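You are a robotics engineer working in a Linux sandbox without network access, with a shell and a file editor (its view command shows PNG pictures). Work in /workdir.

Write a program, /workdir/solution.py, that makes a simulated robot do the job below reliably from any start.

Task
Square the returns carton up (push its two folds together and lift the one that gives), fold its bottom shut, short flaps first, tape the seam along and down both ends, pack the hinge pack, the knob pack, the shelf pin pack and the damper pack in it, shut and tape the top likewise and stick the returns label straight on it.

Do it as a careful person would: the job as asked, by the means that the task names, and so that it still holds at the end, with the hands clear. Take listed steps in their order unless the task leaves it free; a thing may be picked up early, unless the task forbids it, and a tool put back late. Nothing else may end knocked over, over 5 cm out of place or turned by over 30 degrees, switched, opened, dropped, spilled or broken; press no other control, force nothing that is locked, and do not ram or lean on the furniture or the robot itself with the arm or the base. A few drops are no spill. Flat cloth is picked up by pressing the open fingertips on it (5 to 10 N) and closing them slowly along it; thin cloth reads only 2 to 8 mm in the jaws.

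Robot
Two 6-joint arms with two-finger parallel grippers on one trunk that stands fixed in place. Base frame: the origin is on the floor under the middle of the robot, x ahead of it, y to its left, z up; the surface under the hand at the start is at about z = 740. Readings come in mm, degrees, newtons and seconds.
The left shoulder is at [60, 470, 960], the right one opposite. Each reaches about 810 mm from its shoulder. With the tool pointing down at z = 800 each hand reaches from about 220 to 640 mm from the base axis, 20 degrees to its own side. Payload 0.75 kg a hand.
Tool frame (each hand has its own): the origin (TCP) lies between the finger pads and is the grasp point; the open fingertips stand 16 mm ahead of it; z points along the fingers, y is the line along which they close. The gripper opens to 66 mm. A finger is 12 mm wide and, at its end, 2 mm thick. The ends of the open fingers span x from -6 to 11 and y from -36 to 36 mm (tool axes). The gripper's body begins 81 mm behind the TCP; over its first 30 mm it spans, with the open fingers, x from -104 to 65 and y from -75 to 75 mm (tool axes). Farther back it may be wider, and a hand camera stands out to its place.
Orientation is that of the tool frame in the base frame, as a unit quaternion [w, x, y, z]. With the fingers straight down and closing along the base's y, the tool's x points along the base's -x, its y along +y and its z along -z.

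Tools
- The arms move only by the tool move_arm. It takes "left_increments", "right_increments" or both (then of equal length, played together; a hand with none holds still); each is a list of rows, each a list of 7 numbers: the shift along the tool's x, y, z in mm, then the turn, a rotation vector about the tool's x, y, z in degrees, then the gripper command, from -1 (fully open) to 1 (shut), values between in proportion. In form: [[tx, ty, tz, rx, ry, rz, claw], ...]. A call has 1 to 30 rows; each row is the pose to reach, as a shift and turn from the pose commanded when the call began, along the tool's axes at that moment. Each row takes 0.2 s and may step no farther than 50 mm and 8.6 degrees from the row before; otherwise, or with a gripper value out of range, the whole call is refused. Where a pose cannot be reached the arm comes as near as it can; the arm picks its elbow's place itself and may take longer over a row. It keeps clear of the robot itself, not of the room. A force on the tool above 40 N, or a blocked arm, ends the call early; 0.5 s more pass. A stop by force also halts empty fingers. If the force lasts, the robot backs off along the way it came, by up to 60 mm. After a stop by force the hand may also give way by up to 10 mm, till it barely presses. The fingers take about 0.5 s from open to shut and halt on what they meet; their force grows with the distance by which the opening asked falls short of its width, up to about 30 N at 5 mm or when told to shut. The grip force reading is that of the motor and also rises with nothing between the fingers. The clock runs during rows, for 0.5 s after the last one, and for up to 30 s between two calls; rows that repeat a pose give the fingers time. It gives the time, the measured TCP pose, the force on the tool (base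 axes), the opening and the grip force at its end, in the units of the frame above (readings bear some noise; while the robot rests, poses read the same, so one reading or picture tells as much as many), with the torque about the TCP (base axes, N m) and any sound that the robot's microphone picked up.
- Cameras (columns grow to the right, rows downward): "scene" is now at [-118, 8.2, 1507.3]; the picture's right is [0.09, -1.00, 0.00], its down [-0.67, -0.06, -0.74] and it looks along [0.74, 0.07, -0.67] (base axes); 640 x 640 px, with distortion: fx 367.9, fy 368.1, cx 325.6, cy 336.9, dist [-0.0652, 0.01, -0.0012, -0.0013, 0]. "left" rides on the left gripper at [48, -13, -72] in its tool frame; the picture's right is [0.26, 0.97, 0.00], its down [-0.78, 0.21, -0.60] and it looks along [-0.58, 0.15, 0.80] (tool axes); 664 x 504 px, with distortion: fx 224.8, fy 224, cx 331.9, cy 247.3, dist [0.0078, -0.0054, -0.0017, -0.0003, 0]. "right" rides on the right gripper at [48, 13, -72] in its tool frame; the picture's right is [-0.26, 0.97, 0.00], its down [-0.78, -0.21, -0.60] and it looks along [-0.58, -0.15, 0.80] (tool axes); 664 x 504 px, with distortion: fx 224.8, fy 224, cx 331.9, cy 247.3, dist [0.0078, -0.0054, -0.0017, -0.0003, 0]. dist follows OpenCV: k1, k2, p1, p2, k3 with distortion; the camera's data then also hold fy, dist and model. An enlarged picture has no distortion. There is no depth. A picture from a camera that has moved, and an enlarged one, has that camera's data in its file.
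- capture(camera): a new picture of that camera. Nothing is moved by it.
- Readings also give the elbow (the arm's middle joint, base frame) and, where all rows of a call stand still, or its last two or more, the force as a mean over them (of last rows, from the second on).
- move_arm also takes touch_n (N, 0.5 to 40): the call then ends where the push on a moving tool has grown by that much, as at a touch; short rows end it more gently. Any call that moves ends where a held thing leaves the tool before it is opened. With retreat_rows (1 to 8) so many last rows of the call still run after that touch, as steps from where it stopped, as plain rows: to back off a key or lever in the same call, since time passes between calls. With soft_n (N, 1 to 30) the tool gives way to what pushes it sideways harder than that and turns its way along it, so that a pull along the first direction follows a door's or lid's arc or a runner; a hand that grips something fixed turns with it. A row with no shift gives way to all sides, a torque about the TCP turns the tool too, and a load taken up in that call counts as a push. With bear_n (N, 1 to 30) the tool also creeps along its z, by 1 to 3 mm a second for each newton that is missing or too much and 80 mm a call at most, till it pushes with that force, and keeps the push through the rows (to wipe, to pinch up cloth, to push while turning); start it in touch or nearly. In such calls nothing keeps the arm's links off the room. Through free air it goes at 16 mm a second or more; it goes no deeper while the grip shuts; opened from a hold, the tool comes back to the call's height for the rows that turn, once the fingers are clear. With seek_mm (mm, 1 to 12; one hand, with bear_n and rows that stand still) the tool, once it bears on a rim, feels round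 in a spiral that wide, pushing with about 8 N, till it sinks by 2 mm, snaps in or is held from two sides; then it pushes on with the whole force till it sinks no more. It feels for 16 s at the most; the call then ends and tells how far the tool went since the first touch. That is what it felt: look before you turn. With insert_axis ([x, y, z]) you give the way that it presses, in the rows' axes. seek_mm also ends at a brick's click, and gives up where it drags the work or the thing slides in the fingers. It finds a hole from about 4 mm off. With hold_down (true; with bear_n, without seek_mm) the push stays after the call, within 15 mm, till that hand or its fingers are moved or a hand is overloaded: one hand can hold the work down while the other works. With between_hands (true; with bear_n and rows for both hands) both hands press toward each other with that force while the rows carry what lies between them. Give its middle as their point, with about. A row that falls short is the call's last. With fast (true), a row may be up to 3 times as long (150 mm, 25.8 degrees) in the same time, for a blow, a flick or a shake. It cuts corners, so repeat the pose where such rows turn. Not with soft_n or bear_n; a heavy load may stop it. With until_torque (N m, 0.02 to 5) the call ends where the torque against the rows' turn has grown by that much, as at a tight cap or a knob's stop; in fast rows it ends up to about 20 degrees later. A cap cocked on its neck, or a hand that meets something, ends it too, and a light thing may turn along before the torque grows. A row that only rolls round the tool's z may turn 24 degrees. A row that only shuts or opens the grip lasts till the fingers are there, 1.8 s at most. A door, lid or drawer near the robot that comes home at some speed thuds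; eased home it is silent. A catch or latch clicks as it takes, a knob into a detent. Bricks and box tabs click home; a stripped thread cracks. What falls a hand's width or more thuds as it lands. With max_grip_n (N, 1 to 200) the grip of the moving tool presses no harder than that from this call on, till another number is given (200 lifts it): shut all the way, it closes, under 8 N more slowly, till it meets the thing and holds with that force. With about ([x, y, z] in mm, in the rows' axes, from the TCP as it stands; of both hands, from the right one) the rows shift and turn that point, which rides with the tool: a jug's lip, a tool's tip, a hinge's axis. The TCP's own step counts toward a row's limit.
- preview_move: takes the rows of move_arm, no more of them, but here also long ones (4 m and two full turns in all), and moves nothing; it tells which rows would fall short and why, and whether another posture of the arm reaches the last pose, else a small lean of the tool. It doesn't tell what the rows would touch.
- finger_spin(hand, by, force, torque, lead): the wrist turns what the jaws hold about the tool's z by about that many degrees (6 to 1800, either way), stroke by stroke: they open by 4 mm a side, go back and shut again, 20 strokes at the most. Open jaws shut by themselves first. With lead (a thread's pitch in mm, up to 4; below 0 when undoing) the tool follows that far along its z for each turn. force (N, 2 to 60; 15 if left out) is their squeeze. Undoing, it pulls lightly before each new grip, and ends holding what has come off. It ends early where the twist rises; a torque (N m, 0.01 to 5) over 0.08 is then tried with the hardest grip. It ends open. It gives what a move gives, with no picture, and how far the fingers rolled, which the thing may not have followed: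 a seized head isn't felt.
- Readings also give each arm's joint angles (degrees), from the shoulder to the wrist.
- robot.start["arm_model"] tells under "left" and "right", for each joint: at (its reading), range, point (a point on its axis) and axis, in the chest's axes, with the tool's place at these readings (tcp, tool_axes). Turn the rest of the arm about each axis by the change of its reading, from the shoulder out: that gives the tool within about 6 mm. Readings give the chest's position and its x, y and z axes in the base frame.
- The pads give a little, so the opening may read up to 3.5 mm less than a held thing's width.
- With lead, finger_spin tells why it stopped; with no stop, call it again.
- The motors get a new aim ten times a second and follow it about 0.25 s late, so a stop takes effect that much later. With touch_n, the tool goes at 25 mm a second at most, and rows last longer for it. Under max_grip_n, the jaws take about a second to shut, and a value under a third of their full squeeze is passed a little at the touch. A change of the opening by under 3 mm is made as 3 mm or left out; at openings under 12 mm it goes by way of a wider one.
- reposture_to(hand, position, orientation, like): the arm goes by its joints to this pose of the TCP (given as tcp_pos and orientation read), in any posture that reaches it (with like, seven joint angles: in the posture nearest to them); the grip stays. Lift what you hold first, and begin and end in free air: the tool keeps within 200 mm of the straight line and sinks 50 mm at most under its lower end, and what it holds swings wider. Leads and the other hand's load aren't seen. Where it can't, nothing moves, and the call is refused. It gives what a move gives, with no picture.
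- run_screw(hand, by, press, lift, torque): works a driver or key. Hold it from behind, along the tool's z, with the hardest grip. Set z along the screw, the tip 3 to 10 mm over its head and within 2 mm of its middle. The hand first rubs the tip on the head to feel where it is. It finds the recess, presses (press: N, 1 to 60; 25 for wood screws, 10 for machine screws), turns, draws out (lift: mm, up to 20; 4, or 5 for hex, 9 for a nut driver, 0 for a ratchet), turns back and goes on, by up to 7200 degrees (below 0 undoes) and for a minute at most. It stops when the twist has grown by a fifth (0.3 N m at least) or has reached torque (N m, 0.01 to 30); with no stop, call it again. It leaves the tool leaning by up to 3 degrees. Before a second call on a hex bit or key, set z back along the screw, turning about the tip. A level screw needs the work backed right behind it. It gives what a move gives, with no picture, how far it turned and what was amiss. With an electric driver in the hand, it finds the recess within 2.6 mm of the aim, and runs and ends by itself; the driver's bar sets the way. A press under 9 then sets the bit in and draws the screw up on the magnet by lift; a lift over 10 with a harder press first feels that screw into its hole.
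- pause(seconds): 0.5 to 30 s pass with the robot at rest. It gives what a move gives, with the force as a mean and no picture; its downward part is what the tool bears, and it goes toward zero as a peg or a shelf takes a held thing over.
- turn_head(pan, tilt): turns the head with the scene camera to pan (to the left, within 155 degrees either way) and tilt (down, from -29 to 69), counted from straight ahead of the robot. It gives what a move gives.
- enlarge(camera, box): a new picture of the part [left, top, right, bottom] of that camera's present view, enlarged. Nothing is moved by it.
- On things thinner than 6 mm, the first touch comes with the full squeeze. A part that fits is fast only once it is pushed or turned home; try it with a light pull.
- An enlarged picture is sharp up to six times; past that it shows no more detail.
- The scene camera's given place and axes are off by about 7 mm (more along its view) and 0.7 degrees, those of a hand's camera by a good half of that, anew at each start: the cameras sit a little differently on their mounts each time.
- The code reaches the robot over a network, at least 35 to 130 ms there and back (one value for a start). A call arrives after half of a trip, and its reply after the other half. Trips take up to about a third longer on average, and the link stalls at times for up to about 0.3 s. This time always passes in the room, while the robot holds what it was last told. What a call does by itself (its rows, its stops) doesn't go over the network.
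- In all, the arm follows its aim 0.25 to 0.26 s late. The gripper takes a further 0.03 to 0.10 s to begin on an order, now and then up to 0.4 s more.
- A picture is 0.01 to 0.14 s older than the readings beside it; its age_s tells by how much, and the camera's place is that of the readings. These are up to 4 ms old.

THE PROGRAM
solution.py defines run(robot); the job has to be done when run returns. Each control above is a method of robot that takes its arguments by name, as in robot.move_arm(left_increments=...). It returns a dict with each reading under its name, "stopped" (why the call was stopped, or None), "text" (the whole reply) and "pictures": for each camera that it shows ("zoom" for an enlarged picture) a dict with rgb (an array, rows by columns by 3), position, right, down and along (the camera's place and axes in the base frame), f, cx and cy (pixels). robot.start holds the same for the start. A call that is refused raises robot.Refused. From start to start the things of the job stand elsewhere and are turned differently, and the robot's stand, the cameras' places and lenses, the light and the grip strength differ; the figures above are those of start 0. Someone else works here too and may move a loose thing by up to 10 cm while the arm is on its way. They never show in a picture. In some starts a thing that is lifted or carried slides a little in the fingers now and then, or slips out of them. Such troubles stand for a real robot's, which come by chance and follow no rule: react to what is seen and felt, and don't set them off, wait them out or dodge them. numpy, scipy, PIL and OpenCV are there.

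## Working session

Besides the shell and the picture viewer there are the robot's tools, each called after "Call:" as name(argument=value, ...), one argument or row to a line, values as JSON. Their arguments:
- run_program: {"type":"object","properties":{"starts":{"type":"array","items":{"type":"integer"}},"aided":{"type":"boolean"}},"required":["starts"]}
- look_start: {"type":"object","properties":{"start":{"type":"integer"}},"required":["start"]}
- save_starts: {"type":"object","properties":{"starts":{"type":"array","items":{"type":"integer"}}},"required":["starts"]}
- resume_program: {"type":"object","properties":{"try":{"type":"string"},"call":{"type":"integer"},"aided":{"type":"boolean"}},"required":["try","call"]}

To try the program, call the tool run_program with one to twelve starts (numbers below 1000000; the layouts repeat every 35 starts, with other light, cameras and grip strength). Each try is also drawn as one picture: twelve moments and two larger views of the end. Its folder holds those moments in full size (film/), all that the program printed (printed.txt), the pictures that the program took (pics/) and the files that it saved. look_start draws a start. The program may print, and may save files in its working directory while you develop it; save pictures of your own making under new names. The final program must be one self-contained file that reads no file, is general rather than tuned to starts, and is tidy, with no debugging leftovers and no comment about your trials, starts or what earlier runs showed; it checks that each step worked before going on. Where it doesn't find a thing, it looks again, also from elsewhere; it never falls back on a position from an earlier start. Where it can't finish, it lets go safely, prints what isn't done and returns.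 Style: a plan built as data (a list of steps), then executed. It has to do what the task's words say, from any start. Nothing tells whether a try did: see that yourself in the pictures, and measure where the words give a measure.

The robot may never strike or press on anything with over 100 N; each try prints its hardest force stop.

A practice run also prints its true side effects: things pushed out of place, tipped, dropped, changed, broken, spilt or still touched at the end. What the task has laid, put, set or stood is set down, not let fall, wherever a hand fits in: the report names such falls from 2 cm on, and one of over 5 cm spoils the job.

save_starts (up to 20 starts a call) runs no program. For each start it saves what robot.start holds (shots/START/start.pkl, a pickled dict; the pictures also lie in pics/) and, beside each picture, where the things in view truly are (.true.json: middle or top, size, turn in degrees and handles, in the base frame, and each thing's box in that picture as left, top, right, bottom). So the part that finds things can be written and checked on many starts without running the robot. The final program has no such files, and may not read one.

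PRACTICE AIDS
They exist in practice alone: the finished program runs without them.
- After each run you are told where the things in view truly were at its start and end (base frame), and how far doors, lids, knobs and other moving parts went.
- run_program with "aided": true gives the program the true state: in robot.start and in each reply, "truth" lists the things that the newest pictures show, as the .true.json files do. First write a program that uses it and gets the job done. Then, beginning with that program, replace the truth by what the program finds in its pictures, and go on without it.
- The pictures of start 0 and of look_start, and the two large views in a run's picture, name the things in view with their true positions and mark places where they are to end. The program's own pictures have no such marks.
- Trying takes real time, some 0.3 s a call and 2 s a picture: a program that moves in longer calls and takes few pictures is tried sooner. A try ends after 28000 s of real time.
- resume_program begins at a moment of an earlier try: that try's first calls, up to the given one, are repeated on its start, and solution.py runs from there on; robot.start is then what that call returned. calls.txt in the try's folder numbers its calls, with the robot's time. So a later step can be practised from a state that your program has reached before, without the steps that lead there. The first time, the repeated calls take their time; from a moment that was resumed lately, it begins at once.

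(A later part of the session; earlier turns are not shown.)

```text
truly, at the start (base frame, mm): returns carton middle [428.0, -266.0, 742.0], turned -92.0 degrees; hinge pack middle [339.0, 68.0, 759.0], turned 68.0 degrees; returns carton inside top [383.0, -264.0, 828.0], turned -92.0 degrees; knob pack middle [457.0, 52.0, 758.0], turned -38.0 degrees; shelf pin pack middle [464.0, -65.0, 755.0], turned -96.0 degrees; damper pack middle [366.0, 195.0, 756.0], turned -137.0 degrees; returns label middle [586.0, 58.0, 815.0], turned -106.0 degrees; returns carton front bottom flap middle [334.0, -262.0, 742.0], turned to 0.0 degrees (shut 90.0, open 0.0); returns carton left bottom flap middle [339.0, -227.0, 749.0], turned to 0.0 degrees (shut 90.0, open 0.0); returns carton back bottom flap middle [328.0, -432.0, 752.0], turned to 0.0 degrees (shut 90.0, open 0.0); returns carton left wall middle [429.0, -231.0, 749.0], turned to 2.0 degrees (shut 90.0, open 0.0); returns carton back wall middle [421.0, -435.0, 752.0], turned to 178.0 degrees (shut 90.0, open 0.0); returns carton left top flap middle [519.0, -234.0, 749.0], turned to 0.0 degrees (shut 90.0, open 0.0); returns carton front top flap middle [522.0, -269.0, 742.0], turned to 0.0 degrees (shut 90.0, open 0.0); returns carton back top flap middle [515.0, -439.0, 752.0], turned to 0.0 degrees (shut 90.0, open 0.0); label feeder middle [611.0, 51.0, 777.0], turned -106.0 degrees
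truly, at the end (base frame, mm): returns carton middle [443.0, -67.0, 792.0], turned -35.0 degrees; returns label middle [421.0, -106.0, 845.0], turned -125.0 degrees; returns carton back top flap middle [373.0, -177.0, 843.0], turned to 90.2 degrees (shut 90.0, open 0.0); returns carton right top flap middle [459.0, -186.0, 839.0], turned to 90.0 degrees (shut 90.0, open 0.0); returns carton back wall middle [348.0, -212.0, 792.0], turned to 92.3 degrees (shut 90.0, open 0.0); red tape gun middle [475.0, -673.0, 769.0], turned 11.0 degrees; returns carton right wall middle [495.0, -210.0, 792.0], turned to 87.7 degrees (shut 90.0, open 0.0)
truly, parts that move: returns carton front bottom flap turns from 90 (shut) to 0 (open) degrees: 0 at the start, 0 to 90.3 on the way, 90 at the end; returns carton left bottom flap turns from 90 (shut) to 0 (open) degrees: 0 at the start, 0 to 105.2 on the way, 89.7 at the end; returns carton back bottom flap turns from 90 (shut) to 0 (open) degrees: 0 at the start, 0 to 90.3 on the way, 90 at the end; returns carton left wall turns from 90 (shut) to 0 (open) degrees: 2 at the start, 2 to 118.7 on the way, 87.7 at the end; returns carton back wall turns from 90 (shut) to 0 (open) degrees: 178 at the start, 61.3 to 178 on the way, 92.3 at the end; returns carton left top flap turns from 90 (shut) to 0 (open) degrees: 0 at the start, 0 to 104.9 on the way, 90 at the end; returns carton front top flap turns from 90 (shut) to 0 (open) degrees: 0 at the start, 0 to 90.3 on the way, 90.3 at the end; returns carton back top flap turns from 90 (shut) to 0 (open) degrees: 0 at the start, -2 to 90.3 on the way, 90.2 at the end

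start 186: the program ran to its end; ended at 703 s after 316 calls; force stops 0; side effects: none; picture: runs/071_start186/film.png
truly, at the start (base frame, mm): returns carton middle [379.0, -227.0, 742.0], turned -64.0 degrees; hinge pack middle [405.0, 9.0, 759.0], turned -138.0 degrees; returns carton inside top [338.0, -246.0, 828.0], turned -64.0 degrees; knob pack middle [401.0, 157.0, 758.0], turned -152.0 degrees; shelf pin pack middle [516.0, -5.0, 755.0], turned -99.0 degrees; damper pack middle [578.0, -131.0, 756.0], turned -52.0 degrees; returns label middle [598.0, 37.0, 815.0], turned -89.0 degrees; returns carton left bottom flap middle [282.0, -235.0, 749.0], turned to 0.0 degrees (shut 90.0, open 0.0); returns carton left wall middle [363.0, -195.0, 749.0], turned to 2.0 degrees (shut 90.0, open 0.0); returns carton front bottom flap middle [294.0, -268.0, 742.0], turned to 0.0 degrees (shut 90.0, open 0.0); returns carton left top flap middle [444.0, -156.0, 749.0], turned to 0.0 degrees (shut 90.0, open 0.0); returns carton front top flap middle [463.0, -186.0, 742.0], turned to 0.0 degrees (shut 90.0, open 0.0); returns carton back bottom flap middle [369.0, -421.0, 752.0], turned to 0.0 degrees (shut 90.0, open 0.0); returns carton back wall middle [453.0, -380.0, 752.0], turned to 178.0 degrees (shut 90.0, open 0.0); returns carton back top flap middle [537.0, -339.0, 752.0], turned to 0.0 degrees (shut 90.0, open 0.0)
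truly, at the end (base frame, mm): returns carton middle [346.0, -204.0, 876.0], turned -33.0 degrees; hinge pack middle [382.0, 311.0, 759.0], turned 90.0 degrees; returns carton inside top [394.0, -132.0, 921.0], turned -33.0 degrees; knob pack middle [293.0, 310.0, 758.0], turned 90.0 degrees; shelf pin pack middle [355.0, 172.0, 755.0], turned -99.0 degrees; damper pack middle [470.0, 313.0, 756.0], turned 91.0 degrees; returns label middle [598.0, 37.0, 815.0], turned -89.0 degrees; returns carton front bottom flap middle [365.0, -176.0, 954.0], turned to 52.1 degrees (shut 90.0, open 0.0); returns carton right bottom flap middle [463.0, -176.0, 924.0], turned to 88.9 degrees (shut 90.0, open 0.0); returns carton right wall middle [499.0, -200.0, 876.0], turned to 87.7 degrees (shut 90.0, open 0.0); returns carton back bottom flap middle [429.0, -91.0, 954.0], turned to 52.0 degrees (shut 90.0, open 0.0); red tape gun middle [474.0, -676.0, 769.0], turned 10.0 degrees; returns carton left bottom flap middle [330.0, -92.0, 924.0], turned to 88.9 degrees (shut 90.0, open 0.0); returns carton front top flap middle [347.0, -204.0, 783.0], turned to 0.6 degrees (shut 90.0, open 0.0); returns carton right top flap middle [499.0, -201.0, 787.0], turned to -0.0 degrees (shut 90.0, open 0.0)
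truly, parts that move: returns carton left bottom flap turns from 90 (shut) to 0 (open) degrees: 0 at the start, 0 to 105.4 on the way, 88.9 at the end; returns carton left wall turns from 90 (shut) to 0 (open) degrees: 2 at the start, 2 to 118.6 on the way, 87.7 at the end; returns carton front bottom flap turns from 90 (shut) to 0 (open) degrees: 0 at the start, -1.4 to 90.3 on the way, 52.1 at the end; returns carton left top flap turns from 90 (shut) to 0 (open) degrees: 0 at the start, 0 to 0 on the way, 0 at the end; returns carton front top flap turns from 90 (shut) to 0 (open) degrees: 0 at the start, 0 to 1.6 on the way, 0.6 at the end; returns carton back bottom flap turns from 90 (shut) to 0 (open) degrees: 0 at the start, -1.5 to 90.3 on the way, 52 at the end; returns carton back wall turns from 90 (shut) to 0 (open) degrees: 178 at the start, 61.4 to 178 on the way, 92.3 at the end; returns carton back top flap turns from 90 (shut) to 0 (open) degrees: 0 at the start, -0.1 to 2.1 on the way, 0.4 at the end
tape the bottom: the tape gun has been moved
tape the bottom: the tape gun has been moved
tape the bottom: the tape gun has been moved
tape the bottom: the tape gun has been moved
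tape the bottom: the tape gun has been moved
tape the bottom: the tape gun has been moved

start 187: the program ran to its end; ended at 1195 s after 516 calls; force stops 0; side effects: none; picture: runs/071_start187/film.png
truly, at the start (base frame, mm): returns carton middle [400.0, -165.0, 742.0], turned -90.0 degrees; hinge pack middle [295.0, 40.0, 759.0], turned -91.0 degrees; returns carton inside top [355.0, -165.0, 828.0], turned -90.0 degrees; knob pack middle [351.0, 221.0, 758.0], turned 0.0 degrees; shelf pin pack middle [591.0, -42.0, 755.0], turned 61.0 degrees; damper pack middle [476.0, 210.0, 756.0], turned 116.0 degrees; returns label middle [545.0, 80.0, 815.0], turned -90.0 degrees; returns carton front bottom flap middle [306.0, -165.0, 742.0], turned to 0.0 degrees (shut 90.0, open 0.0); returns carton left wall middle [400.0, -130.0, 749.0], turned to 2.0 degrees (shut 90.0, open 0.0); returns carton left bottom flap middle [310.0, -130.0, 749.0], turned to 0.0 degrees (shut 90.0, open 0.0); returns carton back wall middle [400.0, -335.0, 752.0], turned to 178.0 degrees (shut 90.0, open 0.0); returns carton back bottom flap middle [306.0, -335.0, 752.0], turned to 0.0 degrees (shut 90.0, open 0.0); returns carton front top flap middle [494.0, -165.0, 742.0], turned to 0.0 degrees (shut 90.0, open 0.0); returns carton left top flap middle [490.0, -130.0, 749.0], turned to 0.0 degrees (shut 90.0, open 0.0); returns carton back top flap middle [494.0, -335.0, 752.0], turned to 0.0 degrees (shut 90.0, open 0.0); label feeder middle [571.0, 80.0, 777.0], turned -90.0 degrees
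truly, at the end (base frame, mm): returns carton middle [445.0, -67.0, 792.0], turned -34.0 degrees; returns label middle [423.0, -107.0, 845.0], turned -123.0 degrees; red tape gun middle [428.0, -625.0, 769.0], turned 11.0 degrees; returns carton back top flap middle [377.0, -179.0, 843.0], turned to 90.2 degrees (shut 90.0, open 0.0); returns carton right top flap middle [464.0, -186.0, 839.0], turned to 90.0 degrees (shut 90.0, open 0.0); returns carton back wall middle [353.0, -215.0, 792.0], turned to 92.3 degrees (shut 90.0, open 0.0); returns carton right wall middle [500.0, -208.0, 792.0], turned to 87.7 degrees (shut 90.0, open 0.0)
truly, parts that move: returns carton front bottom flap turns from 90 (shut) to 0 (open) degrees: 0 at the start, 0 to 90.3 on the way, 90 at the end; returns carton left wall turns from 90 (shut) to 0 (open) degrees: 2 at the start, 2 to 118.8 on the way, 87.7 at the end; returns carton left bottom flap turns from 90 (shut) to 0 (open) degrees: 0 at the start, 0 to 104.5 on the way, 89.7 at the end; returns carton back wall turns from 90 (shut) to 0 (open) degrees: 178 at the start, 61.2 to 178 on the way, 92.3 at the end; returns carton back bottom flap turns from 90 (shut) to 0 (open) degrees: 0 at the start, 0 to 90.3 on the way, 90 at the end; returns carton front top flap turns from 90 (shut) to 0 (open) degrees: 0 at the start, -0.8 to 90.3 on the way, 90.3 at the end; returns carton left top flap turns from 90 (shut) to 0 (open) degrees: 0 at the start, 0 to 104.2 on the way, 90 at the end; returns carton back top flap turns from 90 (shut) to 0 (open) degrees: 0 at the start, -2.4 to 90.3 on the way, 90.2 at the end
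fold the far long flap of the top over them: a move ended early (stopped in row 10 (left hand): the held thing left the tool; the commanded pose is now the measured one)
tape the top: a move ended early (stopped in row 8 (right hand): the held thing left the tool; the commanded pose is now the measured one)

start 189: the program ran to its end; ended at 1101 s after 464 calls; force stops 0; side effects: none; picture: runs/071_start189/film.png
truly, at the start (base frame, mm): returns carton middle [400.0, -115.0, 742.0], turned -90.0 degrees; hinge pack middle [270.0, 161.0, 759.0], turned -75.0 degrees; returns carton inside top [355.0, -115.0, 828.0], turned -90.0 degrees; knob pack middle [466.0, 259.0, 758.0], turned 76.0 degrees; shelf pin pack middle [359.0, 46.0, 755.0], turned 170.0 degrees; damper pack middle [374.0, 211.0, 756.0], turned -47.0 degrees; returns label middle [545.0, 130.0, 815.0], turned -90.0 degrees; returns carton left bottom flap middle [310.0, -80.0, 749.0], turned to 0.0 degrees (shut 90.0, open 0.0); returns carton front bottom flap middle [306.0, -115.0, 742.0], turned to 0.0 degrees (shut 90.0, open 0.0); returns carton left wall middle [400.0, -80.0, 749.0], turned to 2.0 degrees (shut 90.0, open 0.0); label feeder middle [571.0, 130.0, 777.0], turned -90.0 degrees; returns carton back bottom flap middle [306.0, -285.0, 752.0], turned to 0.0 degrees (shut 90.0, open 0.0); returns carton left top flap middle [490.0, -80.0, 749.0], turned to 0.0 degrees (shut 90.0, open 0.0); returns carton back wall middle [400.0, -285.0, 752.0], turned to 178.0 degrees (shut 90.0, open 0.0); returns carton front top flap middle [494.0, -115.0, 742.0], turned to 0.0 degrees (shut 90.0, open 0.0); returns carton back top flap middle [494.0, -285.0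, 752.0], turned to 0.0 degrees (shut 90.0, open 0.0)
truly, at the end (base frame, mm): returns carton middle [440.0, -73.0, 792.0], turned -35.0 degrees; returns label middle [418.0, -112.0, 845.0], turned -123.0 degrees; red tape gun middle [422.0, -578.0, 769.0], turned 10.0 degrees; returns carton back top flap middle [371.0, -184.0, 843.0], turned to 90.1 degrees (shut 90.0, open 0.0); returns carton right top flap middle [457.0, -192.0, 839.0], turned to 90.0 degrees (shut 90.0, open 0.0); returns carton back wall middle [346.0, -219.0, 792.0], turned to 92.3 degrees (shut 90.0, open 0.0); returns carton right wall middle [493.0, -216.0, 792.0], turned to 87.7 degrees (shut 90.0, open 0.0)
truly, parts that move: returns carton left bottom flap turns from 90 (shut) to 0 (open) degrees: 0 at the start, 0 to 103.1 on the way, 89.7 at the end; returns carton front bottom flap turns from 90 (shut) to 0 (open) degrees: 0 at the start, -1.3 to 90.3 on the way, 90 at the end; returns carton left wall turns from 90 (shut) to 0 (open) degrees: 2 at the start, 2 to 117.9 on the way, 87.7 at the end; returns carton back bottom flap turns from 90 (shut) to 0 (open) degrees: 0 at the start, -1 to 90.3 on the way, 90 at the end; returns carton left top flap turns from 90 (shut) to 0 (open) degrees: 0 at the start, 0 to 104.4 on the way, 90 at the end; returns carton back wall turns from 90 (shut) to 0 (open) degrees: 178 at the start, 62.1 to 178 on the way, 92.3 at the end; returns carton front top flap turns from 90 (shut) to 0 (open) degrees: 0 at the start, 0 to 90.3 on the way, 90.3 at the end; returns carton back top flap turns from 90 (shut) to 0 (open) degrees: 0 at the start, -1.2 to 90.3 on the way, 90.1 at the end

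start 201: the program ran to its end; ended at 1118 s after 483 calls; force stops 0; side effects: none; picture: runs/071_start201/film.png
truly, at the start (base frame, mm): returns carton middle [389.0, -148.0, 742.0], turned -78.0 degrees; hinge pack middle [260.0, 86.0, 759.0], turned -161.0 degrees; returns carton inside top [345.0, -157.0, 828.0], turned -78.0 degrees; knob pack middle [254.0, 245.0, 758.0], turned 4.0 degrees; shelf pin pack middle [380.0, 37.0, 755.0], turned 119.0 degrees; damper pack middle [364.0, 250.0, 756.0], turned 9.0 degrees; returns label middle [556.0, 18.0, 815.0], turned -76.0 degrees; returns carton left bottom flap middle [293.0, -132.0, 749.0], turned to 0.0 degrees (shut 90.0, open 0.0); returns carton left wall middle [382.0, -114.0, 749.0], turned to 2.0 degrees (shut 90.0, open 0.0); returns carton front bottom flap middle [297.0, -167.0, 742.0], turned to 0.0 degrees (shut 90.0, open 0.0); returns carton left top flap middle [470.0, -96.0, 749.0], turned to 0.0 degrees (shut 90.0, open 0.0); returns carton front top flap middle [481.0, -129.0, 742.0], turned to 0.0 degrees (shut 90.0, open 0.0); returns carton back bottom flap middle [331.0, -333.0, 752.0], turned to 0.0 degrees (shut 90.0, open 0.0); label feeder middle [581.0, 24.0, 777.0], turned -76.0 degrees; returns carton back wall middle [423.0, -314.0, 752.0], turned to 178.0 degrees (shut 90.0, open 0.0); returns carton back top flap middle [515.0, -296.0, 752.0], turned to 0.0 degrees (shut 90.0, open 0.0)
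truly, at the end (base frame, mm): returns carton middle [446.0, -109.0, 792.0], turned -38.0 degrees; returns label middle [370.0, -212.0, 845.0], turned -128.0 degrees; returns carton back top flap middle [370.0, -215.0, 843.0], turned to 90.2 degrees (shut 90.0, open 0.0); returns carton right top flap middle [455.0, -229.0, 839.0], turned to 89.9 degrees (shut 90.0, open 0.0); red tape gun middle [370.0, -623.0, 769.0], turned 12.0 degrees; returns carton back wall middle [343.0, -249.0, 792.0], turned to 92.3 degrees (shut 90.0, open 0.0); returns carton right wall middle [490.0, -255.0, 792.0], turned to 87.7 degrees (shut 90.0, open 0.0); returns carton front top flap middle [419.0, -143.0, 843.0], turned to 90.2 degrees (shut 90.0, open 0.0); returns carton left top flap middle [334.0, -129.0, 839.0], turned to 89.9 degrees (shut 90.0, open 0.0)
truly, parts that move: returns carton left bottom flap turns from 90 (shut) to 0 (open) degrees: 0 at the start, 0 to 104 on the way, 89.7 at the end; returns carton left wall turns from 90 (shut) to 0 (open) degrees: 2 at the start, 2 to 117 on the way, 87.7 at the end; returns carton front bottom flap turns from 90 (shut) to 0 (open) degrees: 0 at the start, -1 to 90.3 on the way, 90 at the end; returns carton left top flap turns from 90 (shut) to 0 (open) degrees: 0 at the start, 0 to 105.1 on the way, 89.9 at the end; returns carton front top flap turns from 90 (shut) to 0 (open) degrees: 0 at the start, 0 to 90.3 on the way, 90.2 at the end; returns carton back bottom flap turns from 90 (shut) to 0 (open) degrees: 0 at the start, -1.1 to 90.3 on the way, 90 at the end; returns carton back wall turns from 90 (shut) to 0 (open) degrees: 178 at the start, 63 to 178 on the way, 92.3 at the end; returns carton back top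 flap turns from 90 (shut) to 0 (open) degrees: 0 at the start, -1.7 to 90.3 on the way, 90.2 at the end

start 197: the program ran to its end; ended at 1159 s after 487 calls; force stops 0; side effects: none; picture: runs/071_start197/film.png
truly, at the start (base frame, mm): returns carton middle [346.0, -146.0, 742.0], turned -84.0 degrees; hinge pack middle [348.0, 95.0, 759.0], turned 25.0 degrees; returns carton inside top [302.0, -151.0, 828.0], turned -84.0 degrees; knob pack middle [345.0, 240.0, 758.0], turned 84.0 degrees; shelf pin pack middle [521.0, 0.0, 755.0], turned 69.0 degrees; damper pack middle [465.0, 197.0, 756.0], turned 36.0 degrees; returns label middle [636.0, 156.0, 815.0], turned -126.0 degrees; returns carton back top flap middle [457.0, -306.0, 752.0], turned to 0.0 degrees (shut 90.0, open 0.0); returns carton back wall middle [363.0, -315.0, 752.0], turned to 178.0 degrees (shut 90.0, open 0.0); returns carton front top flap middle [439.0, -137.0, 742.0], turned to 0.0 degrees (shut 90.0, open 0.0); returns carton left top flap middle [432.0, -102.0, 749.0], turned to 0.0 degrees (shut 90.0, open 0.0); returns carton left wall middle [343.0, -112.0, 749.0], turned to 2.0 degrees (shut 90.0, open 0.0); returns carton back bottom flap middle [270.0, -325.0, 752.0], turned to 0.0 degrees (shut 90.0, open 0.0); returns carton front bottom flap middle [253.0, -156.0, 742.0], turned to 0.0 degrees (shut 90.0, open 0.0); returns carton left bottom flap middle [253.0, -121.0, 749.0], turned to 0.0 degrees (shut 90.0, open 0.0); carton leaflet middle [756.0, -193.0, 873.0], turned -87.0 degrees
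truly, at the end (base frame, mm): returns carton middle [441.0, -67.0, 792.0], turned -34.0 degrees; returns label middle [417.0, -107.0, 845.0], turned -123.0 degrees; red tape gun middle [471.0, -577.0, 769.0], turned 10.0 degrees; returns carton back top flap middle [373.0, -179.0, 843.0], turned to 90.2 degrees (shut 90.0, open 0.0); returns carton right top flap middle [459.0, -186.0, 839.0], turned to 90.0 degrees (shut 90.0, open 0.0); returns carton back wall middle [349.0, -215.0, 792.0], turned to 92.2 degrees (shut 90.0, open 0.0); returns carton right wall middle [496.0, -209.0, 792.0], turned to 87.8 degrees (shut 90.0, open 0.0)
truly, parts that move: returns carton back top flap turns from 90 (shut) to 0 (open) degrees: 0 at the start, -2 to 90.3 on the way, 90.2 at the end; returns carton back wall turns from 90 (shut) to 0 (open) degrees: 178 at the start, 61.1 to 178 on the way, 92.2 at the end; returns carton front top flap turns from 90 (shut) to 0 (open) degrees: 0 at the start, 0 to 90.3 on the way, 90.3 at the end; returns carton left top flap turns from 90 (shut) to 0 (open) degrees: 0 at the start, 0 to 104.3 on the way, 90 at the end; returns carton left wall turns from 90 (shut) to 0 (open) degrees: 2 at the start, 2 to 118.9 on the way, 87.8 at the end; returns carton back bottom flap turns from 90 (shut) to 0 (open) degrees: 0 at the start, -1.5 to 90.3 on the way, 90 at the end; returns carton front bottom flap turns from 90 (shut) to 0 (open) degrees: 0 at the start, -1.5 to 90.3 on the way, 90 at the end; returns carton left bottom flap turns from 90 (shut) to 0 (open) degrees: 0 at the start, 0 to 103.3 on the way, 89.7 at the end
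```

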